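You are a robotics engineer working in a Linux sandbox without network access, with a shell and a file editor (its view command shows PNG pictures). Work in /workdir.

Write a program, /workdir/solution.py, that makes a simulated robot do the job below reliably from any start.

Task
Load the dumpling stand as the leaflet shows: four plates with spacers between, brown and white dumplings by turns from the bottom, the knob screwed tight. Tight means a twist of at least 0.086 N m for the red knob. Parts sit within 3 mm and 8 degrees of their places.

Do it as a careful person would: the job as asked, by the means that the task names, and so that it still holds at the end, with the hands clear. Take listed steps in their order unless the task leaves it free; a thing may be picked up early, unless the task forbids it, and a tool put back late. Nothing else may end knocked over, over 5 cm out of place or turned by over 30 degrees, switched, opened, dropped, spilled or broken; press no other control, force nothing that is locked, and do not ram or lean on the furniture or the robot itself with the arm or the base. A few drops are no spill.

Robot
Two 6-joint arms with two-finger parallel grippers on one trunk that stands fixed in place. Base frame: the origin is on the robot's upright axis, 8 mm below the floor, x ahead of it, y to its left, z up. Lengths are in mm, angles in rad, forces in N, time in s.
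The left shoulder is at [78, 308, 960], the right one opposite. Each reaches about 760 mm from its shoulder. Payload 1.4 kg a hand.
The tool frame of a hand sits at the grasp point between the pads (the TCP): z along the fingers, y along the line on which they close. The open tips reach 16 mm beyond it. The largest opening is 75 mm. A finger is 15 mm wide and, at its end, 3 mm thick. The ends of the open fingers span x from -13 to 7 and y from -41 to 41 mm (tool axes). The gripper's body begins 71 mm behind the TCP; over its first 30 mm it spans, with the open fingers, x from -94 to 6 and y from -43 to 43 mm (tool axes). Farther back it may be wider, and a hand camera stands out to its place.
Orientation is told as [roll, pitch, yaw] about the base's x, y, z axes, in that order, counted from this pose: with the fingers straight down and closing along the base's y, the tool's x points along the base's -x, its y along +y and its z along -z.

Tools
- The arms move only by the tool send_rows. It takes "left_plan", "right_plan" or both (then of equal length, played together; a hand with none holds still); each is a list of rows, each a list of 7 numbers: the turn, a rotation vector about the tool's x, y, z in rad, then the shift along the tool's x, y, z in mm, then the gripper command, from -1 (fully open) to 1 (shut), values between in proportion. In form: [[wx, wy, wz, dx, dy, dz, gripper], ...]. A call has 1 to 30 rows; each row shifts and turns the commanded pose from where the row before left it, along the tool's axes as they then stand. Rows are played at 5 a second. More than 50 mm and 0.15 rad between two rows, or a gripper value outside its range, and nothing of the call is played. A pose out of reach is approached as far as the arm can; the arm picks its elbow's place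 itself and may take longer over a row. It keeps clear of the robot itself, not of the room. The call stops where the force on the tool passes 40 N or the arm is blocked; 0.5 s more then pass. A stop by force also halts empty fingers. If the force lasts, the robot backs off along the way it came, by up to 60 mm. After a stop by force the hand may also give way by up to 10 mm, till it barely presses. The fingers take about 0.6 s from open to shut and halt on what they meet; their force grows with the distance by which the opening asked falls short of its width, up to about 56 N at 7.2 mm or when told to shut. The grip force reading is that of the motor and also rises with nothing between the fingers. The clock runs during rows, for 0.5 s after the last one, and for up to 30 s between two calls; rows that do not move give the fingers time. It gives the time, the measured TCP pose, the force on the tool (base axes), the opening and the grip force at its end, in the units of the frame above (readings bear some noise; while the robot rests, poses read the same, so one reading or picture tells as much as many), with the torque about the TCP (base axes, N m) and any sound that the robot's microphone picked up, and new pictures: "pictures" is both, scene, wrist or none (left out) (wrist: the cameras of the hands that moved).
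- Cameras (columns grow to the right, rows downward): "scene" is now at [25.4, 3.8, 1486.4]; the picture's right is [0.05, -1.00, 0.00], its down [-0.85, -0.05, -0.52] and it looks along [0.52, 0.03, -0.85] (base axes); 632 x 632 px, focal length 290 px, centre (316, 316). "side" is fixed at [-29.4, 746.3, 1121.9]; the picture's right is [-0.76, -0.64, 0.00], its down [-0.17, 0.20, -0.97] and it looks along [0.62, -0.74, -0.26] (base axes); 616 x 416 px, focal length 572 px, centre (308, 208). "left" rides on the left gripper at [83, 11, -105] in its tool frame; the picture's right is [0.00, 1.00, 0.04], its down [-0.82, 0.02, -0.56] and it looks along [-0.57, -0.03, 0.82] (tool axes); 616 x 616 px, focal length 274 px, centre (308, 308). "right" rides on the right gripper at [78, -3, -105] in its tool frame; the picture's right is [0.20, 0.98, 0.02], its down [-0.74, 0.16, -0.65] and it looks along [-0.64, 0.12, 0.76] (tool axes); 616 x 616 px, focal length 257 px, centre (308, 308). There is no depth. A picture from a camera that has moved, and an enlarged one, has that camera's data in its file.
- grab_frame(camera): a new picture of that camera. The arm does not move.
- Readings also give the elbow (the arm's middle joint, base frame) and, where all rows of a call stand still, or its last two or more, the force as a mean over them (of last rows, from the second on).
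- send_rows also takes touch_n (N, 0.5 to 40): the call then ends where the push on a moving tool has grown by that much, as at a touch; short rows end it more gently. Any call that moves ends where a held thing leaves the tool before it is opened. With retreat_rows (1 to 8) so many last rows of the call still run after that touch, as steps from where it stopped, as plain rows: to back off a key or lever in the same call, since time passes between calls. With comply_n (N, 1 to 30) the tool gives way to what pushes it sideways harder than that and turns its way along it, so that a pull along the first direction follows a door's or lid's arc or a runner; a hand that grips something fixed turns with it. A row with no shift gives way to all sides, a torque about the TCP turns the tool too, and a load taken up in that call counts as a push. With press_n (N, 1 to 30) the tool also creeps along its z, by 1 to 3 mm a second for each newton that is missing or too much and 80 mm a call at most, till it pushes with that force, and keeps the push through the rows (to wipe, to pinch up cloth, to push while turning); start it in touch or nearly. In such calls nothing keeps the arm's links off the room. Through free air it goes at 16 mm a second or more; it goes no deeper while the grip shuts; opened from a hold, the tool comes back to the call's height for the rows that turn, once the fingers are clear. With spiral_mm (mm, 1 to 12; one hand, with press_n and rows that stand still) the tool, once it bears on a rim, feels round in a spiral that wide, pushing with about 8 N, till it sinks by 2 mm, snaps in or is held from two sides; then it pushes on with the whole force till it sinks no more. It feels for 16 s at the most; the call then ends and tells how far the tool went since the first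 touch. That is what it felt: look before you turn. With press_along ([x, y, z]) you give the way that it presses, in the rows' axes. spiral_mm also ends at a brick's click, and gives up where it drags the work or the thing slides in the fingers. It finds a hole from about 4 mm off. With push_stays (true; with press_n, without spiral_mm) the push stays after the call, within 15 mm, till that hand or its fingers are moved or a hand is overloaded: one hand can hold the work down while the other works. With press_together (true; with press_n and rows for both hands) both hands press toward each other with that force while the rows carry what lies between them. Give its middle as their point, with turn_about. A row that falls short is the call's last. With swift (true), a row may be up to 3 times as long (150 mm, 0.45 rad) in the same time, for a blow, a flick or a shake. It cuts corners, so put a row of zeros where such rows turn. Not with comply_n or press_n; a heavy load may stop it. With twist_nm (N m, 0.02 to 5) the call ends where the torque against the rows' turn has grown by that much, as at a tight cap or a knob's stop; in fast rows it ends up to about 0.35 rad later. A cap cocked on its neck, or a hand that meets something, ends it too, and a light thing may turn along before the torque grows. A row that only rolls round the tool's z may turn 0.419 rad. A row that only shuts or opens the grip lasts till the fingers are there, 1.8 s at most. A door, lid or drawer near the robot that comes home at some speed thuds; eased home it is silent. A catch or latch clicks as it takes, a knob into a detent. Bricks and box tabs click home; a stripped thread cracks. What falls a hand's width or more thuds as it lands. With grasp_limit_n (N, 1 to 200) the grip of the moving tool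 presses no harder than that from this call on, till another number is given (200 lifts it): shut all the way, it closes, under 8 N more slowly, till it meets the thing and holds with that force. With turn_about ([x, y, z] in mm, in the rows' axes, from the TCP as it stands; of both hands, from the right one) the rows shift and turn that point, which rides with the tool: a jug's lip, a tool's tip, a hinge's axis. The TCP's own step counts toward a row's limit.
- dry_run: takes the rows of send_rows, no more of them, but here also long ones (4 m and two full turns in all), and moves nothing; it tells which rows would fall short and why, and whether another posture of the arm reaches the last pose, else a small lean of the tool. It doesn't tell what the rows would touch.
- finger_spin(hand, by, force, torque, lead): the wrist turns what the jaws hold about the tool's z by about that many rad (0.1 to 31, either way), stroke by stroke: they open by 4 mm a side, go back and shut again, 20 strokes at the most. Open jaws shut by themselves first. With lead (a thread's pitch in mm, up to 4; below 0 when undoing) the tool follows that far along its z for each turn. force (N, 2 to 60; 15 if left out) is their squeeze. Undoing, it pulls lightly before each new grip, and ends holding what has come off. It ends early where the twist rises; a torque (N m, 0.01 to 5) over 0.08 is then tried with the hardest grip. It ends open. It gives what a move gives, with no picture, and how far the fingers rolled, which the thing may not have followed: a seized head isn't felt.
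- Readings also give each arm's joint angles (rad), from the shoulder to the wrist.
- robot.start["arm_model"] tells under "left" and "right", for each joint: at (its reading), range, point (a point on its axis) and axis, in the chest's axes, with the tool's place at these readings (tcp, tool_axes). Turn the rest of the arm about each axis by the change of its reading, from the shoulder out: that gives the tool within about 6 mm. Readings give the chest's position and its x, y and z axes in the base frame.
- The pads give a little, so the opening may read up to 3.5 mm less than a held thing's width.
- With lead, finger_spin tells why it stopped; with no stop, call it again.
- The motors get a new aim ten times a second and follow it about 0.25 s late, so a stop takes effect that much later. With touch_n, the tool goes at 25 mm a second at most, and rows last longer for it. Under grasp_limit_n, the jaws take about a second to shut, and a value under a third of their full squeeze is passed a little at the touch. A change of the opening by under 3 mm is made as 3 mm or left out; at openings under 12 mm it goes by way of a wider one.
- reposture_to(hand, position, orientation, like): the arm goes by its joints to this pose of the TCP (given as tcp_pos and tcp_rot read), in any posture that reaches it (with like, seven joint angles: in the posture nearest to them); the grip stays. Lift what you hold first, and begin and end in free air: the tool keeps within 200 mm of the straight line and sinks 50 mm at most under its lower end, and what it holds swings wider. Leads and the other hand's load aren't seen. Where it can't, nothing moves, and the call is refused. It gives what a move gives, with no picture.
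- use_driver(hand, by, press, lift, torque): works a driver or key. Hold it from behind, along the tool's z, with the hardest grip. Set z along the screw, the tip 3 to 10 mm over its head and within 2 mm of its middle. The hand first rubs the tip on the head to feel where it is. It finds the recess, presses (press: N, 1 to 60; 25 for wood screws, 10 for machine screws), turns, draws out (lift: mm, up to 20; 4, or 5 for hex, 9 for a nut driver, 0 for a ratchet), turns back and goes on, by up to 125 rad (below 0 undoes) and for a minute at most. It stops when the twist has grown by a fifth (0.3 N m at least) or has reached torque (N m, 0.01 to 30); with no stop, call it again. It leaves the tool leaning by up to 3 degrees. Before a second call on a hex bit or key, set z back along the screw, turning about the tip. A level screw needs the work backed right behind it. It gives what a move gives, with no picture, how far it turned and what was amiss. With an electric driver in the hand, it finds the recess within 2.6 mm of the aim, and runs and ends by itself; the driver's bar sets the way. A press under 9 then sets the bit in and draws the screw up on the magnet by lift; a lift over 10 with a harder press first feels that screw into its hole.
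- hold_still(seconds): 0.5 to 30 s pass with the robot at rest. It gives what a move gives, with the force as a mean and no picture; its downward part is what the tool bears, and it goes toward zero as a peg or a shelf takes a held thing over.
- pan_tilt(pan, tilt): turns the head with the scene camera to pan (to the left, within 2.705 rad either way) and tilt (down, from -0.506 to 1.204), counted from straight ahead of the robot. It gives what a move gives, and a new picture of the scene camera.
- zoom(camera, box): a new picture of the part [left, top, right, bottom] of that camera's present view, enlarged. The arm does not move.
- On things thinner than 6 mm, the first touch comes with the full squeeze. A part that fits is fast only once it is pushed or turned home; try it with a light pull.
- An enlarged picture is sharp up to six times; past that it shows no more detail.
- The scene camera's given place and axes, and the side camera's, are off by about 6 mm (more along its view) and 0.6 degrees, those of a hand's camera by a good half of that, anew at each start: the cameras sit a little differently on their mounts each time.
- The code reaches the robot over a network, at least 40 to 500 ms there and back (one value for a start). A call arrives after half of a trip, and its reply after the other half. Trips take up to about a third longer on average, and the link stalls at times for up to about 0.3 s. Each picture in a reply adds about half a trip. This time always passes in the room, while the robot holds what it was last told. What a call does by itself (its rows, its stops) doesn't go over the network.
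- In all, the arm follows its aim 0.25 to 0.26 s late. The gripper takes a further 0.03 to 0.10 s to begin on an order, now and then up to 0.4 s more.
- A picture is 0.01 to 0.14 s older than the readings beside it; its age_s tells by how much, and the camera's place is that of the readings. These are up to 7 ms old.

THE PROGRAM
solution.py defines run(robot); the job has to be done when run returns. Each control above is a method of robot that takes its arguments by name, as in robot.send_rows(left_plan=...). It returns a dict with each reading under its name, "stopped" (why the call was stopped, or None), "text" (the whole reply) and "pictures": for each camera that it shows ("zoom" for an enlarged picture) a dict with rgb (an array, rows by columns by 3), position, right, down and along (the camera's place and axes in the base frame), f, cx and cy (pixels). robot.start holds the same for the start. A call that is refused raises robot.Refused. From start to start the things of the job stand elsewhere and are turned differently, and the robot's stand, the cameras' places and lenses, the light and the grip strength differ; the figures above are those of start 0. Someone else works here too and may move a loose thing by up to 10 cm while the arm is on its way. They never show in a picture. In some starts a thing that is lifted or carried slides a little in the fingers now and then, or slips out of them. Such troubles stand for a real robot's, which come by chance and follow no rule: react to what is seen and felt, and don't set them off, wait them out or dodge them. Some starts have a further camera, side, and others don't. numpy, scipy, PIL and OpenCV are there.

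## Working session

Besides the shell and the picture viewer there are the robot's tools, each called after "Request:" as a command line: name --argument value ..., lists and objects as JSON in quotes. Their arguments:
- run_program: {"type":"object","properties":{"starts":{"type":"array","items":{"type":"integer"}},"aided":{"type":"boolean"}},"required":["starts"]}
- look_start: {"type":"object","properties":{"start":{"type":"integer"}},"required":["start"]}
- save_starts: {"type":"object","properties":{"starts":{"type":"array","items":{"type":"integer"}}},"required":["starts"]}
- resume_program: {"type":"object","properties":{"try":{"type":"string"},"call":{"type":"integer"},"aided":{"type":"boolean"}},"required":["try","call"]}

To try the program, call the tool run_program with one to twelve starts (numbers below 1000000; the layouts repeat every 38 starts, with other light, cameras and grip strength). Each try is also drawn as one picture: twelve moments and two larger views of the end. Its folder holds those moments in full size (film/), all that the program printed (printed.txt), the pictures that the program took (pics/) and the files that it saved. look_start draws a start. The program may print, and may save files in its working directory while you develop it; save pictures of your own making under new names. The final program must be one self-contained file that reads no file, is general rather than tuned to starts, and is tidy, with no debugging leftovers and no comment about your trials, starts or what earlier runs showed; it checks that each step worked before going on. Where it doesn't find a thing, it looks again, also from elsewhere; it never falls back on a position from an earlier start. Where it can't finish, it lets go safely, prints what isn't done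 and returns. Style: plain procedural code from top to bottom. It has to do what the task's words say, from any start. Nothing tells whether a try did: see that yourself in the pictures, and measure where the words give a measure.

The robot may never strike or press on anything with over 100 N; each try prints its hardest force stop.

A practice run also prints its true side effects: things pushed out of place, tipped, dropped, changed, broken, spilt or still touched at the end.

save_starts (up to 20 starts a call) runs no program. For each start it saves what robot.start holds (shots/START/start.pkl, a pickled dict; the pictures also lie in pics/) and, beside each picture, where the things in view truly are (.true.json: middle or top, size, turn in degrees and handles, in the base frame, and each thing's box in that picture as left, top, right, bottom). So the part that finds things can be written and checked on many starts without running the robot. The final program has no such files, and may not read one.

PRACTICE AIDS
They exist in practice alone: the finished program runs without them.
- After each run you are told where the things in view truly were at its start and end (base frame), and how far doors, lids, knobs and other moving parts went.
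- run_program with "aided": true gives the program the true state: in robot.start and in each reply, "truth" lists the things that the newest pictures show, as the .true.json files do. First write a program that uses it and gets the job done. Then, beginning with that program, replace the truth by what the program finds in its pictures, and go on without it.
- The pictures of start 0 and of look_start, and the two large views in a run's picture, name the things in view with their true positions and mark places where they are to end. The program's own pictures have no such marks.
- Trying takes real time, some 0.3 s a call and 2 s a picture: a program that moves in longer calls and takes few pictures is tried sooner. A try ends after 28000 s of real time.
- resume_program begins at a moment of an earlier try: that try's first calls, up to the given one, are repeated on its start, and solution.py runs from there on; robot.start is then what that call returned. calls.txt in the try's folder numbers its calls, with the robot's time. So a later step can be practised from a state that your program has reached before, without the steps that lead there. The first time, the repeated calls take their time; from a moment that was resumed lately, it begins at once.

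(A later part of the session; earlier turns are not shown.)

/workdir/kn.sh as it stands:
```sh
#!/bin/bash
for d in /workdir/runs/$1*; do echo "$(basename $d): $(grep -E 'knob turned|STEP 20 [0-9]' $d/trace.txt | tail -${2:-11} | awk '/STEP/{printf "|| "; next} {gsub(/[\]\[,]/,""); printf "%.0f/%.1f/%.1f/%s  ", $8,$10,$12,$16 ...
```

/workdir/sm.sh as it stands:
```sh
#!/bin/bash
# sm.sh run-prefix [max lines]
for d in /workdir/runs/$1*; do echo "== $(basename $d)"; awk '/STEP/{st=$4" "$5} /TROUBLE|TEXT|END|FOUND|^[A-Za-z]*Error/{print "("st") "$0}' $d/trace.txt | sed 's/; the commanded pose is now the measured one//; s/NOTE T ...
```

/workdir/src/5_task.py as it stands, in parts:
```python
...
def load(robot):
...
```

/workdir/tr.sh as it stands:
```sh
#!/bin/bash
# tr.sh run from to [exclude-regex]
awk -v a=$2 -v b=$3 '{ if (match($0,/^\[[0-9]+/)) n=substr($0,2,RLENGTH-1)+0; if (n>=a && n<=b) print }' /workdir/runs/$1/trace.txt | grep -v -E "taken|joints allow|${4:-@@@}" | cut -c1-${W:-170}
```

Request:
run_program --starts '[38,39,42,43,44,47,49,51,53,54,55,56]' --aided true

```text
start 38: the program ran to its end; ended at 2366 s after 1583 calls; force stops 0; side effects: none; picture: runs/044_start38/film.png
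truly, at the start (base frame, mm): stand foot middle [646.0, -34.0, 850.0], turned 178.0 degrees; steamer plate middle [676.0, 138.0, 767.0], turned -137.0 degrees; brown dumpling middle [570.0, -389.0, 777.0], turned -153.0 degrees; brown dumpling middle [514.0, -378.0, 777.0], turned 159.0 degrees; brown dumpling middle [438.0, -342.0, 777.0], turned 162.0 degrees; black spacer middle [520.0, 57.0, 766.0], turned 19.0 degrees; steamer plate middle [721.0, 285.0, 767.0], turned 97.0 degrees; white dumpling middle [597.0, -245.0, 777.0], turned -151.0 degrees; white dumpling middle [527.0, -228.0, 777.0], turned -138.0 degrees; white dumpling middle [478.0, -204.0, 777.0], turned -9.0 degrees; black spacer middle [495.0, 7.0, 766.0], turned -2.0 degrees; steamer plate middle [520.0, 166.0, 767.0], turned 74.0 degrees; brown dumpling middle [586.0, -299.0, 777.0], turned -153.0 degrees; brown dumpling middle [522.0, -306.0, 777.0], turned -134.0 degrees; brown dumpling middle [463.0, -268.0, 777.0], turned 32.0 degrees; black spacer middle [501.0, -55.0, 766.0], turned 27.0 degrees
truly, at the end (base frame, mm): stand foot middle [619.0, -20.0, 850.0], turned 174.0 degrees; steamer plate middle [619.0, -20.0, 829.0], turned 113.0 degrees; brown dumpling middle [590.0, 7.0, 882.0], turned -126.0 degrees; brown dumpling middle [587.0, 3.0, 793.0], turned 160.0 degrees; brown dumpling middle [654.0, -4.0, 793.0], turned 68.0 degrees; black spacer middle [619.0, -19.0, 851.0], turned -20.0 degrees; steamer plate middle [619.0, -21.0, 918.0], turned -5.0 degrees; white dumpling middle [654.0, -4.0, 927.0], turned 95.0 degrees; white dumpling middle [588.0, 4.0, 838.0], turned -134.0 degrees; white dumpling middle [654.0, -5.0, 838.0], turned -136.0 degrees; black spacer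 middle [619.0, -19.0, 806.0], turned 43.0 degrees; steamer plate middle [619.0, -20.0, 873.0], turned -10.0 degrees; brown dumpling middle [614.0, -58.0, 793.0], turned -113.0 degrees; brown dumpling middle [656.0, -8.0, 882.0], turned 102.0 degrees; brown dumpling middle [613.0, -59.0, 882.0], turned 72.0 degrees; black spacer middle [619.0, -20.0, 896.0], turned 53.0 degrees

start 39: the program ran to its end; ended at 2059 s after 1343 calls; force stops 0; side effects: none; picture: runs/044_start39/film.png
truly, at the start (base frame, mm): stand foot middle [528.0, 131.0, 845.0], turned -94.0 degrees; steamer plate middle [546.0, 285.0, 760.0], turned 68.0 degrees; brown dumpling middle [573.0, -233.0, 770.0], turned 113.0 degrees; brown dumpling middle [527.0, -263.0, 770.0], turned 74.0 degrees; brown dumpling middle [450.0, -270.0, 770.0], turned -57.0 degrees; black spacer middle [408.0, 147.0, 759.0], turned -2.0 degrees; steamer plate middle [530.0, 460.0, 760.0], turned -168.0 degrees; white dumpling middle [571.0, -112.0, 770.0], turned 157.0 degrees; white dumpling middle [497.0, -110.0, 770.0], turned -71.0 degrees; white dumpling middle [442.0, -141.0, 770.0], turned -74.0 degrees; black spacer middle [401.0, 96.0, 759.0], turned 153.0 degrees; steamer plate middle [388.0, 283.0, 760.0], turned -177.0 degrees; brown dumpling middle [570.0, -171.0, 770.0], turned -129.0 degrees; brown dumpling middle [502.0, -186.0, 770.0], turned 150.0 degrees; brown dumpling middle [455.0, -206.0, 770.0], turned -103.0 degrees; black spacer middle [399.0, 35.0, 759.0], turned 63.0 degrees
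truly, at the end (base frame, mm): stand foot middle [530.0, 135.0, 845.0], turned -99.0 degrees; steamer plate middle [530.0, 134.0, 824.0], turned -115.0 degrees; brown dumpling middle [562.0, 158.0, 879.0], turned 3.0 degrees; brown dumpling middle [494.0, 150.0, 879.0], turned 136.0 degrees; brown dumpling middle [493.0, 149.0, 787.0], turned -58.0 degrees; black spacer middle [530.0, 135.0, 801.0], turned 11.0 degrees; steamer plate middle [530.0, 134.0, 870.0], turned 6.0 degrees; white dumpling middle [494.0, 149.0, 925.0], turned 169.0 degrees; white dumpling middle [492.0, 150.0, 833.0], turned -76.0 degrees; white dumpling middle [533.0, 94.0, 833.0], turned -45.0 degrees; black spacer middle [530.0, 136.0, 847.0], turned 157.0 degrees; steamer plate middle [530.0, 134.0, 778.0], turned 7.0 degrees; brown dumpling middle [536.0, 95.0, 787.0], turned -90.0 degrees; brown dumpling middle [534.0, 95.0, 879.0], turned -168.0 degrees; brown dumpling middle [560.0, 158.0, 787.0], turned 121.0 degrees; black spacer middle [530.0, 135.0, 892.0], turned 56.0 degrees

start 42: the program ran to its end; ended at 1969 s after 1280 calls; force stops 0; side effects: none; picture: runs/044_start42/film.png
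truly, at the start (base frame, mm): stand foot middle [517.0, -38.0, 841.0], turned -88.0 degrees; steamer plate middle [588.0, 99.0, 760.0], turned -69.0 degrees; brown dumpling middle [487.0, -393.0, 770.0], turned -87.0 degrees; brown dumpling middle [423.0, -403.0, 770.0], turned -164.0 degrees; brown dumpling middle [369.0, -387.0, 770.0], turned -63.0 degrees; black spacer middle [412.0, 27.0, 759.0], turned 0.0 degrees; steamer plate middle [627.0, 254.0, 760.0], turned 6.0 degrees; white dumpling middle [498.0, -256.0, 770.0], turned 72.0 degrees; white dumpling middle [443.0, -242.0, 770.0], turned -16.0 degrees; white dumpling middle [364.0, -246.0, 770.0], turned -124.0 degrees; black spacer middle [408.0, -45.0, 759.0], turned -162.0 degrees; steamer plate middle [426.0, 148.0, 760.0], turned -53.0 degrees; brown dumpling middle [498.0, -339.0, 770.0], turned 143.0 degrees; brown dumpling middle [446.0, -326.0, 770.0], turned -45.0 degrees; brown dumpling middle [381.0, -322.0, 770.0], turned 32.0 degrees; black spacer middle [392.0, -99.0, 759.0], turned -22.0 degrees
truly, at the end (base frame, mm): stand foot middle [514.0, -34.0, 841.0], turned -101.0 degrees; steamer plate middle [514.0, -34.0, 864.0], turned 102.0 degrees; brown dumpling middle [551.0, -25.0, 873.0], turned 162.0 degrees; brown dumpling middle [550.0, -26.0, 786.0], turned 74.0 degrees; brown dumpling middle [501.0, -70.0, 873.0], turned 13.0 degrees; black spacer middle [514.0, -34.0, 799.0], turned -19.0 degrees; steamer plate middle [514.0, -34.0, 821.0], turned -138.0 degrees; white dumpling middle [487.0, -7.0, 917.0], turned 66.0 degrees; white dumpling middle [552.0, -27.0, 830.0], turned -152.0 degrees; white dumpling middle [503.0, -70.0, 917.0], turned -61.0 degrees; black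 spacer middle [514.0, -34.0, 886.0], turned 180.0 degrees; steamer plate middle [514.0, -34.0, 908.0], turned 104.0 degrees; brown dumpling middle [503.0, -71.0, 786.0], turned -148.0 degrees; brown dumpling middle [487.0, -8.0, 786.0], turned -59.0 degrees; brown dumpling middle [488.0, -6.0, 873.0], turned 4.0 degrees; black spacer middle [514.0, -33.0, 842.0], turned -8.0 degrees

start 43: the program ran to its end; ended at 2249 s after 1270 calls; force stops 0; side effects: none; picture: runs/044_start43/film.png
truly, at the start (base frame, mm): stand foot middle [534.0, 130.0, 845.0], turned -160.0 degrees; steamer plate middle [563.0, 328.0, 765.0], turned -11.0 degrees; brown dumpling middle [598.0, -237.0, 775.0], turned 37.0 degrees; brown dumpling middle [548.0, -256.0, 775.0], turned 43.0 degrees; brown dumpling middle [478.0, -242.0, 775.0], turned 83.0 degrees; black spacer middle [416.0, 182.0, 764.0], turned 36.0 degrees; steamer plate middle [533.0, 469.0, 765.0], turned 174.0 degrees; white dumpling middle [603.0, -97.0, 775.0], turned 151.0 degrees; white dumpling middle [531.0, -94.0, 775.0], turned -60.0 degrees; white dumpling middle [474.0, -104.0, 775.0], turned 131.0 degrees; black spacer middle [442.0, 130.0, 764.0], turned -129.0 degrees; steamer plate middle [400.0, 308.0, 765.0], turned -128.0 degrees; brown dumpling middle [616.0, -177.0, 775.0], turned 174.0 degrees; brown dumpling middle [546.0, -176.0, 775.0], turned -178.0 degrees; brown dumpling middle [464.0, -179.0, 775.0], turned -31.0 degrees; black spacer middle [447.0, 62.0, 764.0], turned -180.0 degrees
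truly, at the end (base frame, mm): stand foot middle [532.0, 134.0, 845.0], turned -168.0 degrees; steamer plate middle [532.0, 133.0, 910.0], turned -117.0 degrees; brown dumpling middle [533.0, 97.0, 877.0], turned 98.0 degrees; brown dumpling middle [500.0, 150.0, 876.0], turned 60.0 degrees; brown dumpling middle [500.0, 150.0, 791.0], turned 100.0 degrees; black spacer middle [533.0, 134.0, 846.0], turned -6.0 degrees; steamer plate middle [532.0, 134.0, 868.0], turned 2.0 degrees; white dumpling middle [500.0, 151.0, 834.0], turned 147.0 degrees; white dumpling middle [498.0, 148.0, 919.0], turned -99.0 degrees; white dumpling middle [534.0, 97.0, 834.0], turned 155.0 degrees; black spacer middle [532.0, 135.0, 803.0], turned -139.0 degrees; steamer plate middle [532.0, 133.0, 782.0], turned 123.0 degrees; brown dumpling middle [563.0, 154.0, 876.0], turned 68.0 degrees; brown dumpling middle [534.0, 96.0, 791.0], turned -133.0 degrees; brown dumpling middle [562.0, 153.0, 791.0], turned -158.0 degrees; black spacer middle [533.0, 134.0, 889.0], turned 156.0 degrees

start 44: the program ran to its end; ended at 2141 s after 1397 calls; force stops 0; side effects: none; picture: runs/044_start44/film.png
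truly, at the start (base frame, mm): stand foot middle [427.0, -101.0, 841.0], turned -111.0 degrees; steamer plate middle [484.0, 67.0, 761.0], turned 81.0 degrees; brown dumpling middle [455.0, -468.0, 771.0], turned -15.0 degrees; brown dumpling middle [396.0, -485.0, 771.0], turned -121.0 degrees; brown dumpling middle [341.0, -468.0, 771.0], turned 132.0 degrees; black spacer middle [334.0, -44.0, 760.0], turned 153.0 degrees; steamer plate middle [491.0, 214.0, 761.0], turned -113.0 degrees; white dumpling middle [479.0, -351.0, 771.0], turned 120.0 degrees; white dumpling middle [400.0, -344.0, 771.0], turned 132.0 degrees; white dumpling middle [332.0, -330.0, 771.0], turned 24.0 degrees; black spacer middle [332.0, -114.0, 760.0], turned -42.0 degrees; steamer plate middle [334.0, 74.0, 761.0], turned 41.0 degrees; brown dumpling middle [460.0, -417.0, 771.0], turned 155.0 degrees; brown dumpling middle [411.0, -406.0, 771.0], turned -12.0 degrees; brown dumpling middle [330.0, -409.0, 771.0], turned 171.0 degrees; black spacer middle [336.0, -161.0, 760.0], turned -7.0 degrees
truly, at the end (base frame, mm): stand foot middle [423.0, -98.0, 841.0], turned -118.0 degrees; steamer plate middle [424.0, -98.0, 821.0], turned -13.0 degrees; brown dumpling middle [397.0, -72.0, 873.0], turned 0.0 degrees; brown dumpling middle [413.0, -133.0, 873.0], turned -30.0 degrees; brown dumpling middle [395.0, -74.0, 787.0], turned 176.0 degrees; black spacer middle [424.0, -98.0, 843.0], turned 126.0 degrees; steamer plate middle [423.0, -99.0, 778.0], turned 107.0 degrees; white dumpling middle [414.0, -133.0, 830.0], turned 149.0 degrees; white dumpling middle [459.0, -87.0, 830.0], turned 11.0 degrees; white dumpling middle [395.0, -73.0, 917.0], turned 84.0 degrees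; black spacer middle [424.0, -98.0, 800.0], turned -41.0 degrees; steamer plate middle [423.0, -98.0, 864.0], turned -135.0 degrees; brown dumpling middle [459.0, -87.0, 873.0], turned 36.0 degrees; brown dumpling middle [458.0, -88.0, 787.0], turned -137.0 degrees; brown dumpling middle [414.0, -134.0, 787.0], turned -91.0 degrees; black spacer middle [424.0, -98.0, 886.0], turned -48.0 degrees

start 47: the program ran to its end; ended at 1968 s after 1311 calls; force stops 0; side effects: none; picture: runs/044_start47/film.png
truly, at the start (base frame, mm): stand foot middle [538.0, -33.0, 841.0], turned -112.0 degrees; steamer plate middle [598.0, 114.0, 758.0], turned 76.0 degrees; brown dumpling middle [415.0, -216.0, 768.0], turned 82.0 degrees; brown dumpling middle [492.0, -206.0, 768.0], turned -39.0 degrees; brown dumpling middle [554.0, -221.0, 768.0], turned -141.0 degrees; black spacer middle [438.0, 16.0, 757.0], turned -146.0 degrees; steamer plate middle [598.0, 263.0, 758.0], turned -156.0 degrees; white dumpling middle [398.0, -326.0, 768.0], turned -59.0 degrees; white dumpling middle [466.0, -347.0, 768.0], turned -143.0 degrees; white dumpling middle [516.0, -356.0, 768.0], turned -175.0 degrees; black spacer middle [430.0, -52.0, 757.0], turned -152.0 degrees; steamer plate middle [435.0, 128.0, 758.0], turned 119.0 degrees; brown dumpling middle [399.0, -278.0, 768.0], turned 125.0 degrees; brown dumpling middle [475.0, -275.0, 768.0], turned -137.0 degrees; brown dumpling middle [546.0, -283.0, 768.0], turned -9.0 degrees; black spacer middle [427.0, -97.0, 757.0], turned -59.0 degrees
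truly, at the end (base frame, mm): stand foot middle [529.0, -30.0, 841.0], turned -126.0 degrees; steamer plate middle [529.0, -30.0, 864.0], turned -18.0 degrees; brown dumpling middle [502.0, -3.0, 784.0], turned 68.0 degrees; brown dumpling middle [565.0, -19.0, 784.0], turned -174.0 degrees; brown dumpling middle [518.0, -67.0, 784.0], turned -107.0 degrees; black spacer middle [530.0, -30.0, 797.0], turned -155.0 degrees; steamer plate middle [529.0, -30.0, 909.0], turned -14.0 degrees; white dumpling middle [517.0, -68.0, 918.0], turned -22.0 degrees; white dumpling middle [502.0, -3.0, 829.0], turned -139.0 degrees; white dumpling middle [564.0, -19.0, 918.0], turned 68.0 degrees; black spacer middle [530.0, -30.0, 842.0], turned -145.0 degrees; steamer plate middle [528.0, -30.0, 775.0], turned -16.0 degrees; brown dumpling middle [517.0, -67.0, 873.0], turned -158.0 degrees; brown dumpling middle [503.0, -1.0, 873.0], turned -110.0 degrees; brown dumpling middle [565.0, -20.0, 873.0], turned -166.0 degrees; black spacer middle [530.0, -30.0, 886.0], turned -96.0 degrees

start 49: the program ran to its end; ended at 2017 s after 1391 calls; force stops 0; side effects: none; picture: runs/044_start49/film.png
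truly, at the start (base frame, mm): stand foot middle [539.0, -97.0, 836.0], turned -98.0 degrees; steamer plate middle [543.0, 88.0, 754.0], turned 48.0 degrees; brown dumpling middle [479.0, -413.0, 765.0], turned -31.0 degrees; brown dumpling middle [418.0, -396.0, 765.0], turned -117.0 degrees; brown dumpling middle [356.0, -407.0, 765.0], turned 65.0 degrees; black spacer middle [380.0, -20.0, 753.0], turned 141.0 degrees; steamer plate middle [548.0, 253.0, 754.0], turned -119.0 degrees; white dumpling middle [513.0, -299.0, 765.0], turned 121.0 degrees; white dumpling middle [443.0, -295.0, 765.0], turned 36.0 degrees; white dumpling middle [363.0, -272.0, 765.0], turned 89.0 degrees; black spacer middle [370.0, -67.0, 753.0], turned 131.0 degrees; steamer plate middle [395.0, 99.0, 754.0], turned 104.0 degrees; brown dumpling middle [494.0, -369.0, 765.0], turned -155.0 degrees; brown dumpling middle [439.0, -349.0, 765.0], turned -138.0 degrees; brown dumpling middle [384.0, -335.0, 765.0], turned 64.0 degrees; black spacer middle [372.0, -120.0, 753.0], turned -107.0 degrees
truly, at the end (base frame, mm): stand foot middle [539.0, -90.0, 836.0], turned -107.0 degrees; steamer plate middle [539.0, -90.0, 859.0], turned -141.0 degrees; brown dumpling middle [515.0, -61.0, 868.0], turned -72.0 degrees; brown dumpling middle [526.0, -127.0, 780.0], turned -104.0 degrees; brown dumpling middle [515.0, -62.0, 780.0], turned 100.0 degrees; black spacer middle [540.0, -90.0, 793.0], turned 98.0 degrees; steamer plate middle [539.0, -91.0, 815.0], turned 100.0 degrees; white dumpling middle [526.0, -126.0, 824.0], turned 137.0 degrees; white dumpling middle [576.0, -81.0, 912.0], turned -82.0 degrees; white dumpling middle [526.0, -127.0, 912.0], turned 162.0 degrees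; black spacer middle [539.0, -90.0, 837.0], turned 126.0 degrees; steamer plate middle [539.0, -91.0, 771.0], turned -19.0 degrees; brown dumpling middle [526.0, -125.0, 868.0], turned -130.0 degrees; brown dumpling middle [576.0, -82.0, 868.0], turned 93.0 degrees; brown dumpling middle [577.0, -83.0, 780.0], turned -116.0 degrees; black spacer middle [539.0, -90.0, 881.0], turned -166.0 degrees

start 51: the program ran to its end; ended at 1921 s after 1299 calls; force stops 0; side effects: none; picture: runs/044_start51/film.png
truly, at the start (base frame, mm): stand foot middle [565.0, -111.0, 843.0], turned -9.0 degrees; steamer plate middle [630.0, 83.0, 760.0], turned 122.0 degrees; brown dumpling middle [554.0, -428.0, 771.0], turned -126.0 degrees; brown dumpling middle [491.0, -422.0, 771.0], turned -16.0 degrees; brown dumpling middle [431.0, -437.0, 771.0], turned -147.0 degrees; black spacer middle [475.0, -42.0, 759.0], turned -178.0 degrees; steamer plate middle [663.0, 227.0, 760.0], turned 122.0 degrees; white dumpling middle [563.0, -304.0, 771.0], turned -29.0 degrees; white dumpling middle [497.0, -304.0, 771.0], turned -124.0 degrees; white dumpling middle [419.0, -303.0, 771.0], turned 17.0 degrees; black spacer middle [467.0, -74.0, 759.0], turned 134.0 degrees; steamer plate middle [471.0, 86.0, 760.0], turned -12.0 degrees; brown dumpling middle [554.0, -364.0, 771.0], turned 136.0 degrees; brown dumpling middle [495.0, -361.0, 771.0], turned 26.0 degrees; brown dumpling middle [431.0, -349.0, 771.0], turned 160.0 degrees; black spacer middle [454.0, -134.0, 759.0], turned -58.0 degrees
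truly, at the end (base frame, mm): stand foot middle [565.0, -114.0, 843.0], turned -16.0 degrees; steamer plate middle [565.0, -115.0, 867.0], turned -19.0 degrees; brown dumpling middle [603.0, -106.0, 877.0], turned 113.0 degrees; brown dumpling middle [540.0, -87.0, 787.0], turned -14.0 degrees; brown dumpling middle [603.0, -107.0, 787.0], turned 113.0 degrees; black spacer middle [566.0, -114.0, 845.0], turned 165.0 degrees; steamer plate middle [565.0, -114.0, 822.0], turned -20.0 degrees; white dumpling middle [539.0, -87.0, 921.0], turned -34.0 degrees; white dumpling middle [541.0, -84.0, 832.0], turned -129.0 degrees; white dumpling middle [604.0, -108.0, 921.0], turned -100.0 degrees; black spacer middle [566.0, -114.0, 800.0], turned 94.0 degrees; steamer plate middle [565.0, -115.0, 778.0], turned -138.0 degrees; brown dumpling middle [540.0, -86.0, 877.0], turned 127.0 degrees; brown dumpling middle [553.0, -151.0, 787.0], turned 73.0 degrees; brown dumpling middle [552.0, -152.0, 877.0], turned -115.0 degrees; black spacer middle [565.0, -114.0, 890.0], turned -14.0 degrees

start 53: the program ran to its end; ended at 1582 s after 1081 calls; force stops 0; side effects: none; picture: runs/044_start53/film.png
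truly, at the start (base frame, mm): stand foot middle [594.0, -73.0, 846.0], turned 86.0 degrees; steamer plate middle [620.0, 110.0, 765.0], turned -101.0 degrees; brown dumpling middle [638.0, -412.0, 776.0], turned -132.0 degrees; brown dumpling middle [572.0, -405.0, 776.0], turned -171.0 degrees; brown dumpling middle [514.0, -425.0, 776.0], turned -148.0 degrees; black spacer middle [473.0, -22.0, 764.0], turned 22.0 degrees; steamer plate middle [594.0, 281.0, 765.0], turned -157.0 degrees; white dumpling middle [634.0, -277.0, 776.0], turned -130.0 degrees; white dumpling middle [574.0, -282.0, 776.0], turned -109.0 degrees; white dumpling middle [507.0, -286.0, 776.0], turned 101.0 degrees; black spacer middle [493.0, -79.0, 764.0], turned -67.0 degrees; steamer plate middle [466.0, 114.0, 765.0], turned -71.0 degrees; brown dumpling middle [620.0, -346.0, 776.0], turned -22.0 degrees; brown dumpling middle [573.0, -340.0, 776.0], turned -86.0 degrees; brown dumpling middle [505.0, -339.0, 776.0], turned -112.0 degrees; black spacer middle [493.0, -130.0, 764.0], turned 1.0 degrees
truly, at the end (base frame, mm): stand foot middle [594.0, -73.0, 846.0], turned 86.0 degrees; steamer plate middle [595.0, -72.0, 869.0], turned 109.0 degrees; brown dumpling middle [588.0, -111.0, 791.0], turned -53.0 degrees; brown dumpling middle [565.0, -49.0, 791.0], turned -158.0 degrees; brown dumpling middle [630.0, -62.0, 878.0], turned 106.0 degrees; black spacer middle [595.0, -72.0, 847.0], turned 16.0 degrees; steamer plate middle [595.0, -73.0, 912.0], turned 112.0 degrees; white dumpling middle [634.0, -277.0, 776.0], turned -130.0 degrees; white dumpling middle [630.0, -60.0, 835.0], turned 139.0 degrees; white dumpling middle [629.0, -59.0, 921.0], turned -11.0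 degrees; black spacer middle [595.0, -72.0, 804.0], turned -84.0 degrees; steamer plate middle [595.0, -73.0, 826.0], turned 113.0 degrees; brown dumpling middle [586.0, -110.0, 878.0], turned 40.0 degrees; brown dumpling middle [629.0, -60.0, 791.0], turned 159.0 degrees; brown dumpling middle [566.0, -49.0, 878.0], turned -112.0 degrees; black spacer middle [595.0, -73.0, 891.0], turned -24.0 degrees
Stopped, as no dumpling can be reached. Not done: white dumpling, red knob.

start 54: the program ran to its end; ended at 2193 s after 1309 calls; force stops 0; side effects: none; picture: runs/044_start54/film.png
truly, at the start (base frame, mm): stand foot middle [454.0, 82.0, 847.0], turned -93.0 degrees; steamer plate middle [492.0, 269.0, 763.0], turned -126.0 degrees; brown dumpling middle [502.0, -232.0, 773.0], turned -100.0 degrees; brown dumpling middle [439.0, -239.0, 773.0], turned -38.0 degrees; brown dumpling middle [387.0, -261.0, 773.0], turned 142.0 degrees; black spacer middle [339.0, 166.0, 762.0], turned 102.0 degrees; steamer plate middle [483.0, 425.0, 763.0], turned 151.0 degrees; white dumpling middle [496.0, -108.0, 773.0], turned -107.0 degrees; white dumpling middle [443.0, -107.0, 773.0], turned -49.0 degrees; white dumpling middle [382.0, -125.0, 773.0], turned -95.0 degrees; black spacer middle [357.0, 108.0, 762.0], turned 54.0 degrees; steamer plate middle [328.0, 271.0, 763.0], turned -161.0 degrees; brown dumpling middle [526.0, -168.0, 773.0], turned -115.0 degrees; brown dumpling middle [456.0, -184.0, 773.0], turned -65.0 degrees; brown dumpling middle [369.0, -183.0, 773.0], turned -26.0 degrees; black spacer middle [366.0, 50.0, 762.0], turned 54.0 degrees
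truly, at the end (base frame, mm): stand foot middle [454.0, 83.0, 847.0], turned -98.0 degrees; steamer plate middle [454.0, 82.0, 780.0], turned 128.0 degrees; brown dumpling middle [485.0, 106.0, 790.0], turned 128.0 degrees; brown dumpling middle [417.0, 97.0, 790.0], turned -24.0 degrees; brown dumpling middle [459.0, 44.0, 880.0], turned -131.0 degrees; black spacer middle [454.0, 83.0, 894.0], turned 59.0 degrees; steamer plate middle [454.0, 83.0, 826.0], turned 8.0 degrees; white dumpling middle [484.0, 108.0, 926.0], turned 142.0 degrees; white dumpling middle [418.0, 94.0, 926.0], turned -75.0 degrees; white dumpling middle [419.0, 97.0, 835.0], turned -123.0 degrees; black spacer middle [455.0, 84.0, 848.0], turned 43.0 degrees; steamer plate middle [454.0, 83.0, 871.0], turned 127.0 degrees; brown dumpling middle [418.0, 97.0, 880.0], turned -100.0 degrees; brown dumpling middle [460.0, 43.0, 790.0], turned -17.0 degrees; brown dumpling middle [485.0, 106.0, 880.0], turned 180.0 degrees; black spacer middle [454.0, 84.0, 803.0], turned 29.0 degrees

start 55: the program ran to its end; ended at 2059 s after 1373 calls; force stops 0; side effects: none; picture: runs/044_start55/film.png
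truly, at the start (base frame, mm): stand foot middle [445.0, -35.0, 851.0], turned -97.0 degrees; steamer plate middle [531.0, 143.0, 767.0], turned -17.0 degrees; brown dumpling middle [420.0, -389.0, 777.0], turned 137.0 degrees; brown dumpling middle [353.0, -378.0, 777.0], turned 32.0 degrees; brown dumpling middle [272.0, -356.0, 777.0], turned 129.0 degrees; black spacer middle [360.0, 76.0, 766.0], turned -171.0 degrees; steamer plate middle [569.0, 316.0, 767.0], turned 18.0 degrees; white dumpling middle [447.0, -234.0, 777.0], turned 12.0 degrees; white dumpling middle [389.0, -231.0, 777.0], turned -149.0 degrees; white dumpling middle [310.0, -231.0, 777.0], turned 145.0 degrees; black spacer middle [342.0, 0.0, 766.0], turned -32.0 degrees; steamer plate middle [384.0, 174.0, 767.0], turned 160.0 degrees; brown dumpling middle [451.0, -318.0, 777.0], turned -95.0 degrees; brown dumpling middle [352.0, -296.0, 777.0], turned -74.0 degrees; brown dumpling middle [301.0, -293.0, 777.0], turned 147.0 degrees; black spacer middle [340.0, -60.0, 766.0], turned 19.0 degrees
truly, at the end (base frame, mm): stand foot middle [445.0, -27.0, 851.0], turned -109.0 degrees; steamer plate middle [445.0, -26.0, 830.0], turned -128.0 degrees; brown dumpling middle [480.0, -9.0, 794.0], turned 0.0 degrees; brown dumpling middle [414.0, -4.0, 794.0], turned 78.0 degrees; brown dumpling middle [438.0, -66.0, 884.0], turned -91.0 degrees; black spacer middle [445.0, -26.0, 807.0], turned -172.0 degrees; steamer plate middle [445.0, -27.0, 875.0], turned -128.0 degrees; white dumpling middle [439.0, -65.0, 839.0], turned 15.0 degrees; white dumpling middle [414.0, -2.0, 839.0], turned -127.0 degrees; white dumpling middle [440.0, -65.0, 930.0], turned 106.0 degrees; black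 spacer middle [445.0, -26.0, 898.0], turned -27.0 degrees; steamer plate middle [445.0, -27.0, 785.0], turned -5.0 degrees; brown dumpling middle [442.0, -66.0, 794.0], turned 5.0 degrees; brown dumpling middle [482.0, -12.0, 884.0], turned 112.0 degrees; brown dumpling middle [414.0, -1.0, 884.0], turned 67.0 degrees; black spacer middle [445.0, -26.0, 852.0], turned -34.0 degrees

start 56: the program ran to its end; ended at 2181 s after 1537 calls; force stops 0; side effects: none; picture: runs/044_start56/film.png
truly, at the start (base frame, mm): stand foot middle [604.0, -78.0, 852.0], turned -176.0 degrees; steamer plate middle [627.0, 82.0, 767.0], turned 83.0 degrees; brown dumpling middle [447.0, -222.0, 778.0], turned 144.0 degrees; brown dumpling middle [495.0, -213.0, 778.0], turned -31.0 degrees; brown dumpling middle [566.0, -217.0, 778.0], turned -164.0 degrees; black spacer middle [456.0, -9.0, 766.0], turned 34.0 degrees; steamer plate middle [646.0, 251.0, 767.0], turned -147.0 degrees; white dumpling middle [457.0, -341.0, 778.0], turned 67.0 degrees; white dumpling middle [520.0, -332.0, 778.0], turned 11.0 degrees; white dumpling middle [569.0, -331.0, 778.0], turned -67.0 degrees; black spacer middle [469.0, -78.0, 766.0], turned -165.0 degrees; steamer plate middle [469.0, 109.0, 767.0], turned 124.0 degrees; brown dumpling middle [423.0, -279.0, 778.0], turned 100.0 degrees; brown dumpling middle [497.0, -276.0, 778.0], turned -137.0 degrees; brown dumpling middle [572.0, -279.0, 778.0], turned -158.0 degrees; black spacer middle [470.0, -117.0, 766.0], turned 158.0 degrees
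truly, at the end (base frame, mm): stand foot middle [579.0, -50.0, 852.0], turned 174.0 degrees; steamer plate middle [579.0, -51.0, 922.0], turned -18.0 degrees; brown dumpling middle [565.0, -88.0, 795.0], turned 141.0 degrees; brown dumpling middle [553.0, -23.0, 795.0], turned -55.0 degrees; brown dumpling middle [554.0, -19.0, 885.0], turned 168.0 degrees; black spacer middle [580.0, -50.0, 808.0], turned 5.0 degrees; steamer plate middle [579.0, -51.0, 876.0], turned 100.0 degrees; white dumpling middle [618.0, -42.0, 840.0], turned -48.0 degrees; white dumpling middle [565.0, -88.0, 840.0], turned 39.0 degrees; white dumpling middle [566.0, -88.0, 931.0], turned -34.0 degrees; black spacer middle [579.0, -50.0, 899.0], turned 167.0 degrees; steamer plate middle [579.0, -51.0, 785.0], turned -19.0 degrees; brown dumpling middle [618.0, -43.0, 886.0], turned -28.0 degrees; brown dumpling middle [617.0, -43.0, 795.0], turned 74.0 degrees; brown dumpling middle [565.0, -88.0, 886.0], turned -106.0 degrees; black spacer middle [579.0, -50.0, 853.0], turned 131.0 degrees
```

```bash
cd /workdir; ./sm.sh 044 14 | grep -v "TEXT hold_still" | head -100; ./kn.sh 044 8
```

```text
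== 044_start38
(0 plate) [33 81s] FOUND wh14 0.76 [ 579. -146.  763.] lean 4.36 0.98
(12 dumpling) [749 1139s] ! something has been moved 
(20 []) [1583 2366s] END 20 cpu 140.45
== 044_start39
(2 dumpling) [126 220s] FOUND br8 0.39 [ 512. -211.  768.] lean 3.62 0.95
(16 dumpling) [853 1282s] ! the held dumpling or the stand is not where it should be 
(20 []) [1343 2059s] END 20 cpu 123.52
== 044_start42
(2 dumpling) [179 304s] TEXT send_rows ['stopped in row 3 (right hand): the held thing left the tool']
(20 []) [1280 1969s] END 20 cpu 114.31
== 044_start43
(0 []) [6 10s] FOUND kn17 0.54 [377.  86. 756.] lean 80.02 1.00
(20 []) [1270 2249s] END 20 cpu 117.45
== 044_start44
(0 []) [12 42s] FOUND sp20 0.59 [340. -51. 759.] lean 0.03 0.87
(3 dumpling) [240 402s] TEXT send_rows ['stopped in row 3 (right hand): the held thing left the tool']
(15 plate) [855 1275s] TEXT send_rows ['stopped in row 10 (left hand): the held thing left the tool']
(15 plate) [855 1275s] ! the left arm was stopped: stopped in row 10 (left hand): the held thing left the tool 
(15 plate) [866 1292s] FOUND pl2 0.41 [349. 165. 760.] lean 0.22 0.83
(20 []) [1397 2141s] END 20 cpu 133.66
== 044_start47
(1 dumpling) [74 134s] ! the dumpling is not where it was 
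(1 dumpling) [81 148s] FOUND br10 0.37 [ 503. -311.  766.] lean 0.68 0.97
(6 dumpling) [378 577s] TEXT send_rows ['stopped in row 3 (right hand): the held thing left the tool']
(20 []) [1311 1968s] END 20 cpu 118.82
== 044_start49
(20 []) [1391 2017s] END 20 cpu 118.34
== 044_start51
(0 []) [6 10s] FOUND kn17 0.41 [ 426. -110.  758.] lean 80.07 1.00
(10 plate) [505 752s] TEXT send_rows ['stopped in row 7 (left hand): the held thing left the tool']
(10 plate) [505 752s] ! the left arm was stopped: stopped in row 7 (left hand): the held thing left the tool 
(10 plate) [516 769s] FOUND pl0 0.36 [635.  87. 758.] lean 0.11 0.75
(20 []) [1299 1921s] END 20 cpu 119.81
== 044_start53
(0 []) [6 10s] FOUND wh16 0.64 [ 641. -291.  763.] lean 124.19 0.97
(2 dumpling) [174 276s] TEXT send_rows ['stopped in row 3 (right hand): the held thing left the tool']
(3 dumpling) [228 346s] TEXT send_rows ['stopped in row 3 (right hand): the held thing left the tool']
(18 dumpling) [1000 1378s] ! no dumpling can be reached 
(18 dumpling) [1011 1405s] ! no dumpling can be reached 
(18 dumpling) [1022 1432s] ! no dumpling can be reached 
(18 dumpling) [1033 1460s] ! no dumpling can be reached 
(18 dumpling) [1044 1487s] ! no dumpling can be reached 
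(18 dumpling) [1055 1514s] ! no dumpling can be reached 
(18 dumpling) [1066 1542s] ! no dumpling can be reached 
(18 dumpling) [1077 1569s] ! no dumpling can be reached 
(18 dumpling) [1081 1582s] END 18 cpu 80.49
== 044_start54
(20 [('wh13',) [1309 2192s] END 20 cpu 124.19
== 044_start55
(20 []) [1373 2059s] END 20 cpu 123.50
== 044_start56
(1 dumpling) [158 246s] TEXT send_rows ['stopped in row 3 (right hand): the held thing left the tool']
(20 []) [1537 2181s] END 20 cpu 121.14
044_start38: 0/178.6/0.0/0.03  0/178.5/0.1/0.07  0/178.5/0.1/0.03  0/178.4/0.1/0.03  || 0/178.4/0.0/0.07  0/178.4/0.0/0.23  4/178.4/0.1/0.22  
044_start39: 0/177.9/0.0/0.05  0/177.9/0.0/0.06  0/177.9/0.0/0.13  2/177.9/0.1/0.08  0/177.9/0.0/0.08  2/177.8/0.0/0.19  || 0/177.8/0.0/0.24  
044_start42: 0/178.3/0.1/0.04  0/178.3/0.1/0.04  0/178.2/0.0/0.06  0/178.2/0.0/0.04  0/178.0/0.1/0.08  0/178.0/0.0/0.18  2/178.0/0.0/0.2  11/178.0/0.1/0.37  
044_start43: 0/178.1/0.1/-0.01  0/178.0/0.0/0.03  0/177.9/0.0/0.04  0/177.8/0.0/0.03  || 0/177.7/0.0/0.14  0/177.6/0.0/0.18  8/177.6/0.2/0.28  
044_start44: || 0/178.4/0.1/0.02  0/178.5/0.0/-0.01  0/178.5/0.0/0.01  0/178.4/0.1/0.04  0/178.4/0.3/0.11  1/178.2/0.5/0.25  6/178.3/0.5/0.33  
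044_start47: 0/178.1/0.1/0.01  || 0/178.6/0.0/0.03  0/178.6/0.1/0.1  0/178.6/0.1/0.18  0/178.5/0.1/0.26  3/178.6/0.4/0.3  10/178.4/1.1/0.32  
044_start49: || -0/178.2/0.1/0.02  0/178.3/0.1/0.05  0/178.3/0.0/0.06  0/178.2/0.1/0.05  0/178.1/0.1/0.18  0/178.0/0.4/0.29  9/178.2/0.2/0.27  
044_start51: 0/178.2/0.1/0.03  0/178.1/0.1/0.04  0/178.0/0.3/0.02  0/178.0/0.1/0.06  0/178.0/0.2/0.26  1/177.9/0.3/0.44  || 6/178.0/0.2/0.51  
044_start53: 
044_start54: 0/178.4/0.1/0.0  0/178.4/0.1/0.05  || 0/178.3/0.0/0.06  0/178.2/0.0/0.09  0/178.2/0.0/0.24  0/178.3/0.0/0.25  4/178.5/0.1/0.34  
044_start55: || 0/178.3/0.1/0.05  0/178.4/0.1/0.02  0/178.4/0.1/0.05  0/178.4/0.1/0.06  0/178.4/0.3/0.17  2/178.3/0.7/0.29  9/178.3/0.1/0.35  
044_start56: 0/178.2/0.0/-0.03  0/178.1/0.1/0.01  0/178.1/0.1/0.08  || 0/178.1/0.1/0.06  0/178.1/0.0/0.23  1/178.1/0.0/0.28  10/178.1/0.1/0.3  
```

```bash
cd /workdir && cat > fin2.py <<'EOF'
import pickle,glob,sys,numpy as np
A=[]
for d in sorted(glob.glob(f'runs/{sys.argv[1]}*')):
    log=pickle.load(open(d+'/log.pkl','rb'))
    T=max((r.get('truth') or [] for n,k,r in log[-6:]),key=len)
    P=sorted([t for t in T if 'plate' in t['name']],key=lambda t:t['centre'][2]); o=[]
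    for p in P:
        s=max(p['size'][:2])/138; c=np.array(p['centre']); q=[]
        for t in T:
            v=np.array(t['centre'])-c
            if 'dumpling' in t['name'] and 0<v[2]<20 and np.hypot(*v[:2])<70:
                b=np.degrees(np.arctan2(v[1],v[0])); a=(b-p['yaw']-30+60)%120-60
                rad=np.degrees(np.arctan2(c[1]+300,c[0]-60)); w=(b-rad)%360-180
                e=(np.hypot(*v[:2])-40*s,np.radians(a)*40*s); A.append((round((w-60)/120)%3,*e))
                q.append('(%.1f %.1f%s)'%(*e,' T%d'%t['tilt'] if t['tilt']>1 else ''))
        o.append('%d:'%(p['yaw']%120)+''.join(q))
    print(d[5:],*o)
A=np.array(A)
for k in range(3): B=A[A[:,0]==k,1:]; print(k,len(B),B.mean(0).round(2),B.std(0).round(2),np.sort(np.hypot(*B.T))[-3:].round(1))
EOF
python3 fin2.py 044; for d in runs/044*; do echo "$(basename $d) $(grep 'NOTE final' $d/trace.txt | awk '$8>1.6||$9>3{printf "%s:%s/%s ",$5,$8,$9}')"; done; python3 - <<'EOF'
import pickle
log=pickle.load(open('/workdir/runs/044_start54/log.pkl','rb'))
print(log[-1][2]['truth'][:3])
EOF
```

```text
044_start38 113:(0.4 -0.5)(-0.8 0.1) 110:(0.8 -2.0)(0.1 -1.4)(0.6 0.8) 115:(0.1 0.6)
044_start39 7:(-0.1 0.7)(-0.5 1.2)(-1.6 1.2) 5:(1.2 1.5)(0.1 -0.5) 6:(0.0 0.6)(-0.6 0.0)(-0.8 -0.1)
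044_start42 102:(0.7 -1.0) 102:(0.1 1.1)(0.3 -1.2)(0.2 0.6) 104:(0.2 0.7)(-0.3 -0.7)
044_start43 3:(-1.2 -0.6)(-0.3 0.1)(-1.3 0.5) 2:(-0.4 -0.3)(-1.6 0.9)(-0.5 0.5) 3:(-0.2 2.1)
044_start44 107:(-0.1 0.8)(-1.0 0.3)(-1.5 -0.9) 107:(-1.3 -1.9)(-1.0 0.3) 105:(-0.9 0.0)(-1.3 -0.6)(-0.0 1.3)
044_start47 104:(-1.4 -0.1)(-0.2 1.7)(-0.5 0.6) 102:(0.1 0.0)(0.1 -0.1)(-1.5 2.4) 106:(1.0 -2.4)(-2.2 1.0)
044_start49 101:(0.0 -0.6)(-0.6 -0.9)(0.6 0.6) 100:(-0.9 -0.3) 99:(-0.6 0.4)(-0.9 0.4)(-0.4 2.1)
044_start51 102:(-1.6 -0.2)(-0.3 -0.1)(-1.2 -0.3) 100:(-0.7 -0.9) 101:(-0.1 1.6)(-0.8 -0.2)(0.1 -0.2)
044_start53 113:(-0.3 -1.7) 109:(-1.3 -2.0)(1.4 -1.5)(-0.7 1.7) 112:(-0.9 0.2)
044_start54 8:(-0.2 -0.2)(0.5 -0.0)(0.0 0.5) 8:(-1.7 0.1) 7:(-0.1 0.2)(-0.8 1.2)(-0.8 -0.3)
044_start55 115:(-0.1 1.5)(-0.8 -1.1)(-0.3 0.4) 112:(0.0 -0.5)(-0.2 0.2) 112:(0.2 -1.5)(0.5 0.0)(1.0 -1.4)
044_start56 101:(-0.2 -1.2)(-1.5 1.3)(-0.9 0.6) 100:(0.9 -1.4)(0.1 1.1)(-0.2 -0.5) 102:(-0.5 -0.9)
0 28 [-0.26 -0.43] [0.66 0.83] [2.1 2.3 2.6]
1 28 [-0.47  0.46] [0.68 1.05] [2.4 2.4 2.8]
2 28 [-0.39  0.1 ] [0.82 0.98] [2.  2.1 2.2]
044_start38 wh13:1.88/0.08 
044_start39 wh11:2.11/0.32 
044_start42 wh13:1.72/0.05 
044_start43 
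044_start44 br8:1.65/0.33 wh16:1.71/1.09 
044_start47 br8:1.66/0.25 wh12:1.64/0.23 br5:1.84/0.10 wh14:1.93/0.55 
044_start49 wh16:2.30/0.60 br10:1.78/0.76 
044_start51 
044_start53 
044_start54 
044_start55 br6:1.99/0.22 
044_start56 wh12:1.76/0.27 
[{'name': 'stand foot', 'centre': [454.0, 83.0, 847.0], 'size': [111.0, 108.0, 192.0], 'yaw': -98.0, 'tilt': 0, 'foot_top_z': [751.0, 943.0]}, {'name': 'steamer plate', 'centre': [454.0, 82.0, 780.0], 'size': [134.0, 136.0, 24.0], 'yaw': 128.0, 'tilt': 0, 'foot_top_z': [768.0, 792.0]}, {'name': 'brown dumpling', 'centre': [485.0, 106.0, 790.0], 'size': [36.0, 34.0, 37.0], 'yaw': 128.0, 'tilt': 0, 'foot_top_z': [771.0, 808.0]}]
```

```bash
cd /workdir && cat > drift.py <<'EOF'
import pickle,glob,sys,numpy as np
np.set_printoptions(precision=2,suppress=True,linewidth=200)
R={}
for d in sorted(glob.glob(f'runs/{sys.argv[1]}*')):
    by={}
    for f in sorted(glob.glob(d+'/c*.pkl')):
        m,n,p,l,a,c,N=pickle.load(open(f,'rb'))
        if len(l) in by: continue
        o={}
        for i,q in enumerate(l):
            if q['kind']=='dumpling':
                an=q['well']*2*np.pi/3; e=q['pose'][:2,3]-m['scale']*40*np.array([np.cos(an),np.sin(an)])
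                o[i]=np.array([e@[np.cos(an),np.sin(an)],e@[-np.sin(an),np.cos(an)]])
        by[len(l)]=o
    if 20 not in by: continue
    for i in by[20]:
        R.setdefault((i//5,i%5),[]).append(np.r_[by[i+1][i],by[i//5*5+4][i],by[19][i],by[20][i]])
for k in sorted(R):
    A=np.array(R[k]); print(k,A.mean(0),A.std(0),np.hypot(*A[:,6:].T).max().round(1))
EOF
python3 drift.py 044
```

```text
(0, 1) [-0.27  0.28 -0.36  0.4  -0.29  0.28 -0.37  0.14] [0.42 0.51 0.49 0.79 0.45 0.78 0.58 0.87] 2.0
(0, 2) [-0.22  0.26 -0.24  0.28 -0.46  0.34 -0.47  0.43] [0.41 0.53 0.47 0.59 0.48 0.66 0.47 0.68] 1.5
(0, 3) [ 0.06 -0.46  0.06 -0.46  0.14 -0.13  0.23 -0.14] [0.42 0.48 0.42 0.48 0.81 0.43 0.68 0.47] 1.5
(1, 1) [ 0.28 -0.03  0.31  0.31  0.18  0.74  0.26  0.77] [0.36 0.46 0.41 0.63 0.52 0.65 0.47 0.91] 2.3
(1, 2) [-0.02 -0.23 -0.03 -0.21 -0.01 -0.16  0.02 -0.2 ] [0.59 0.6  0.62 0.64 0.67 0.78 0.67 0.9 ] 2.4
(1, 3) [ 0.14 -0.15  0.14 -0.15  0.18 -0.21  0.13 -0.24] [0.34 0.65 0.34 0.65 0.56 0.7  0.62 0.6 ] 1.6
(2, 1) [0.16 0.22 0.24 0.66 0.2  0.65 0.3  0.67] [0.34 0.57 0.41 0.99 0.46 1.26 0.47 0.86] 1.8
(2, 2) [ 0.28 -0.34  0.3  -0.34  0.38 -0.19  0.05 -0.24] [0.56 0.66 0.63 0.61 0.56 0.58 0.61 0.59] 1.5
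(2, 3) [-0.15 -0.26 -0.15 -0.26  0.01 -0.08 -0.03 -0.1 ] [0.53 0.46 0.53 0.46 0.6  0.5  0.57 0.58] 1.3
(3, 1) [0.37 0.1  0.43 0.54 0.43 0.54 0.26 0.42] [0.7  0.52 0.85 0.7  0.85 0.7  0.58 0.83] 2.0
(3, 2) [0.1  0.27 0.11 0.34 0.11 0.34 0.03 0.66] [0.42 0.41 0.43 0.46 0.43 0.46 0.37 0.59] 1.6
(3, 3) [-0.05 -0.13 -0.05 -0.13 -0.05 -0.13  0.16 -0.33] [0.41 0.38 0.41 0.38 0.41 0.38 0.49 0.47] 1.4
```

```bash
cd /workdir && grep -o -E "^\[[0-9]+ [0-9]+s\] look [a-z]+|wh16:[^ ]*" runs/044_start53/trace.txt | grep -B1 wh16 | grep -v '^--' | paste - - | head -20; W=200 ./tr.sh 044_start53 990 1012 "TRUTH|drive"; python3 - <<'EOF'
import pickle,glob,numpy as np
for f in sorted(glob.glob('/workdir/runs/044_start53/c*.pkl'))[1::3]:
    m,n,p,l,a,c,N=pickle.load(open(f,'rb')); q=p[16]; print(N,q['state'],q['pose'][:3,3].round(),np.degrees(np.arccos(q['pose'][2,2])).round(),round(float(q['doubts']),1))
EOF
```

```text
[67 131s] look right	wh16:0.48/0
[70 135s] look right	wh16:0.51/1
[111 178s] look right	wh16:0.42/1
[186 289s] look right	wh16:0.41/0
[208 323s] look right	wh16:0.33/0
[211 327s] look right	wh16:0.42/1
[240 358s] look right	wh16:0.51/1
[328 488s] look left	wh16:0.27/1
[649 901s] look right	wh16:0.40/0
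[761 1060s] look right	wh16:0.42/1
[790 1092s] look right	wh16:0.44/1
[990 1364s] look left sight<set_in s=0.942 9 wh14*:0.80/0(0.4 0.2 0.1|0.2 -0.0)
[991 1365s]  settle set_in right 1 [-0.25 -0.51 -0.31]
[997 1375s] look left inspect<set_in s=0.942 10 
[998 1375s] look right inspect<set_in s=0.942 10 
[998 1375s] NOTE placed True 0.85 3.33 0.49
[998 1375s] STEP 18 dumpling white []
[1000 1378s] PLAN -inf
[1000 1378s] PLAN -inf
[1000 1378s] PLAN -inf
[1000 1378s] PLAN -inf
[1000 1378s] NOTE TROUBLE no dumpling can be reached 
[1000 1378s] STEP 18 dumpling white []
[1007 1391s] look scene survey<recover s=0.942 9 
[1007 1391s] look scene survey<recover s=0.942 0 
[1007 1391s] look scene survey<recover s=0.942 7 
[1011 1405s] PLAN -inf
[1011 1405s] PLAN -inf
[1011 1405s] PLAN -inf
[1011 1405s] PLAN -inf
[1011 1405s] NOTE TROUBLE no dumpling can be reached 
[1011 1405s] STEP 18 dumpling white []
6 loose [ 635. -281.   28.] 124.0 0.0
126 loose [ 636. -281.   22.] 124.0 0.0
291 loose [ 636. -280.   22.] 124.0 0.0
497 loose [ 636. -280.   22.] 123.0 0.0
611 loose [ 636. -279.   22.] 123.0 0.0
804 loose [ 635. -279.   21.] 123.0 0.5
937 loose [ 635. -279.   21.] 123.0 0.0
1011 loose [ 635. -279.   21.] 123.0 0.0
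1044 loose [ 635. -279.   21.] 123.0 0.0
```

```bash
cd /workdir && W=200 ./tr.sh 044_start39 844 880 "TRUTH (br|bl|wh)|drive" | head -30; echo; W=200 ./tr.sh 044_start53 160 190 "drive|look"; echo; for d in runs/044*; do echo "$(basename $d) $(awk '/STEP/{if(n)printf "%d ",n; n=0} /NOTE squeeze/{n++}' $d/trace.txt)"; done
```

```text
[845 1277s] NOTE squeeze -2.09 [2.2, 1.7, 1.8, 2.4, 2.1, 1.8]
[846 1277s] look right pick<fetch s=0.994 15 pl2:0.48/1 pl1:0.52/1 st4:0.87/50(1.3 1.1 2.4|0.1 -0.1) wh13*:0.94/1(-0.1 0.1 0.5|0.5 -0.0)
[846 1277s] NOTE hold 14.77 [36.26  0.  ] tilt 49.56
[848 1282s] look right sight<set_in s=0.994 7 wh13*:0.99/0(-0.0 -0.0 0.2|0.9 0.0)
[849 1282s] look left sight<set_in s=0.994 8 wh13*:0.92/0(-0.5 -0.4 0.3|0.2 -0.1)
[850 1282s] look right sight<set_in s=0.994 7 wh13*:1.00/0(0.1 0.2 0.0|1.3 0.1)
[851 1282s] look left sight<set_in s=0.994 8 wh13*:0.92/0(-0.0 -0.1 0.1|0.4 0.0)
[852 1282s] look right sight<set_in s=0.994 7 wh13*:0.98/0(0.4 0.3 -0.0|0.9 0.2)
[853 1282s] look left sight<set_in s=0.994 8 wh13*:0.92/0(-0.3 -0.3 0.1|0.6 -0.1)
[853 1282s] NOTE TROUBLE the held dumpling or the stand is not where it should be 
[853 1282s] STEP 16 dumpling white [('st4', 1.6)]
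[860 1292s] NOTE squeeze -2.10 [1.5, 1.8, 1.6, 1.5, 1.7, 1.7]
[865 1304s] look scene survey<recover s=0.994 8 
[865 1304s] look scene survey<recover s=0.994 5 
[865 1304s] look scene survey<recover s=0.994 1 
[865 1304s] NOTE hold 12.14 [26.25  0.  ] tilt 47.15
[868 1316s] look right sight<set_in s=0.994 7 wh13*:1.00/0(0.1 0.0 -0.0|0.2 0.1)
[869 1316s] look left sight<set_in s=0.994 11 wh13*:0.94/0(-0.0 -0.0 -0.1|0.4 -0.7)
[871 1319s] look right sight<set_in s=0.994 8 wh13*:0.97/0(0.0 0.0 0.1|0.1 0.0)
[872 1319s] look left sight<set_in s=0.994 11 wh13*:0.74/0(0.1 0.1 -0.0|0.2 -0.6)
[874 1322s] TRUTH steamer plate (528.0, 130.0, 870.0, 0, 14.0)
[879 1328s]  settle set_in right 7 [-0.34 -0.58 -1.32]

[161 262s] TRUTH brown dumpling (572.0, -404.0, 776.0, 0, -171.0)
[163 264s] NOTE squeeze 2.56 [0.0, 0.1, 0.0]
[169 270s] NOTE squeeze -0.64 [0.2, 0.8, 0.5, 0.8, 0.9, 1.0]
[173 275s] NOTE squeeze 1.36 [0.1, 0.1, 0.0]
[174 276s] TEXT send_rows ['stopped in row 3 (right hand): the held thing left the tool; the commanded pose is now the measured one']
[179 281s] NOTE squeeze -1.44 [1.1, 0.9, 1.4, 1.2, 2.0, 1.6]
[180 283s] TRUTH brown dumpling (570.0, -403.0, 801.0, 0, -171.0)
[185 289s] NOTE squeeze -1.44 [1.0, 1.2, 0.9, 0.8, 1.5, 1.1]
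[186 289s] NOTE hold 14.69 [-4.82  0.  ] tilt 49.08
[188 297s] TRUTH brown dumpling (565.0, -45.0, 826.0, 1, -162.0)

044_start38 3 7 5 5 7 7 5 5 7 3 5 5 
044_start39 5 5 7 7 5 5 5 5 5 5 1 5 5 
044_start42 5 9 5 5 9 3 5 5 3 5 5 3 
044_start43 5 7 5 5 5 7 5 5 5 5 5 5 
044_start44 7 7 8 7 7 7 5 5 9 3 5 7 
044_start47 5 5 7 7 5 5 5 5 5 7 5 3 
044_start49 5 10 7 9 7 9 7 5 5 7 7 7 
044_start51 5 5 5 3 3 3 7 7 5 3 5 7 
044_start53 7 5 5 9 7 5 5 3 5 5 3 
044_start54 5 3 3 7 9 5 5 5 5 5 7 7 
044_start55 5 5 9 5 3 5 7 7 5 7 5 9 
044_start56 12 7 7 7 5 13 5 7 10 5 5 7 
```

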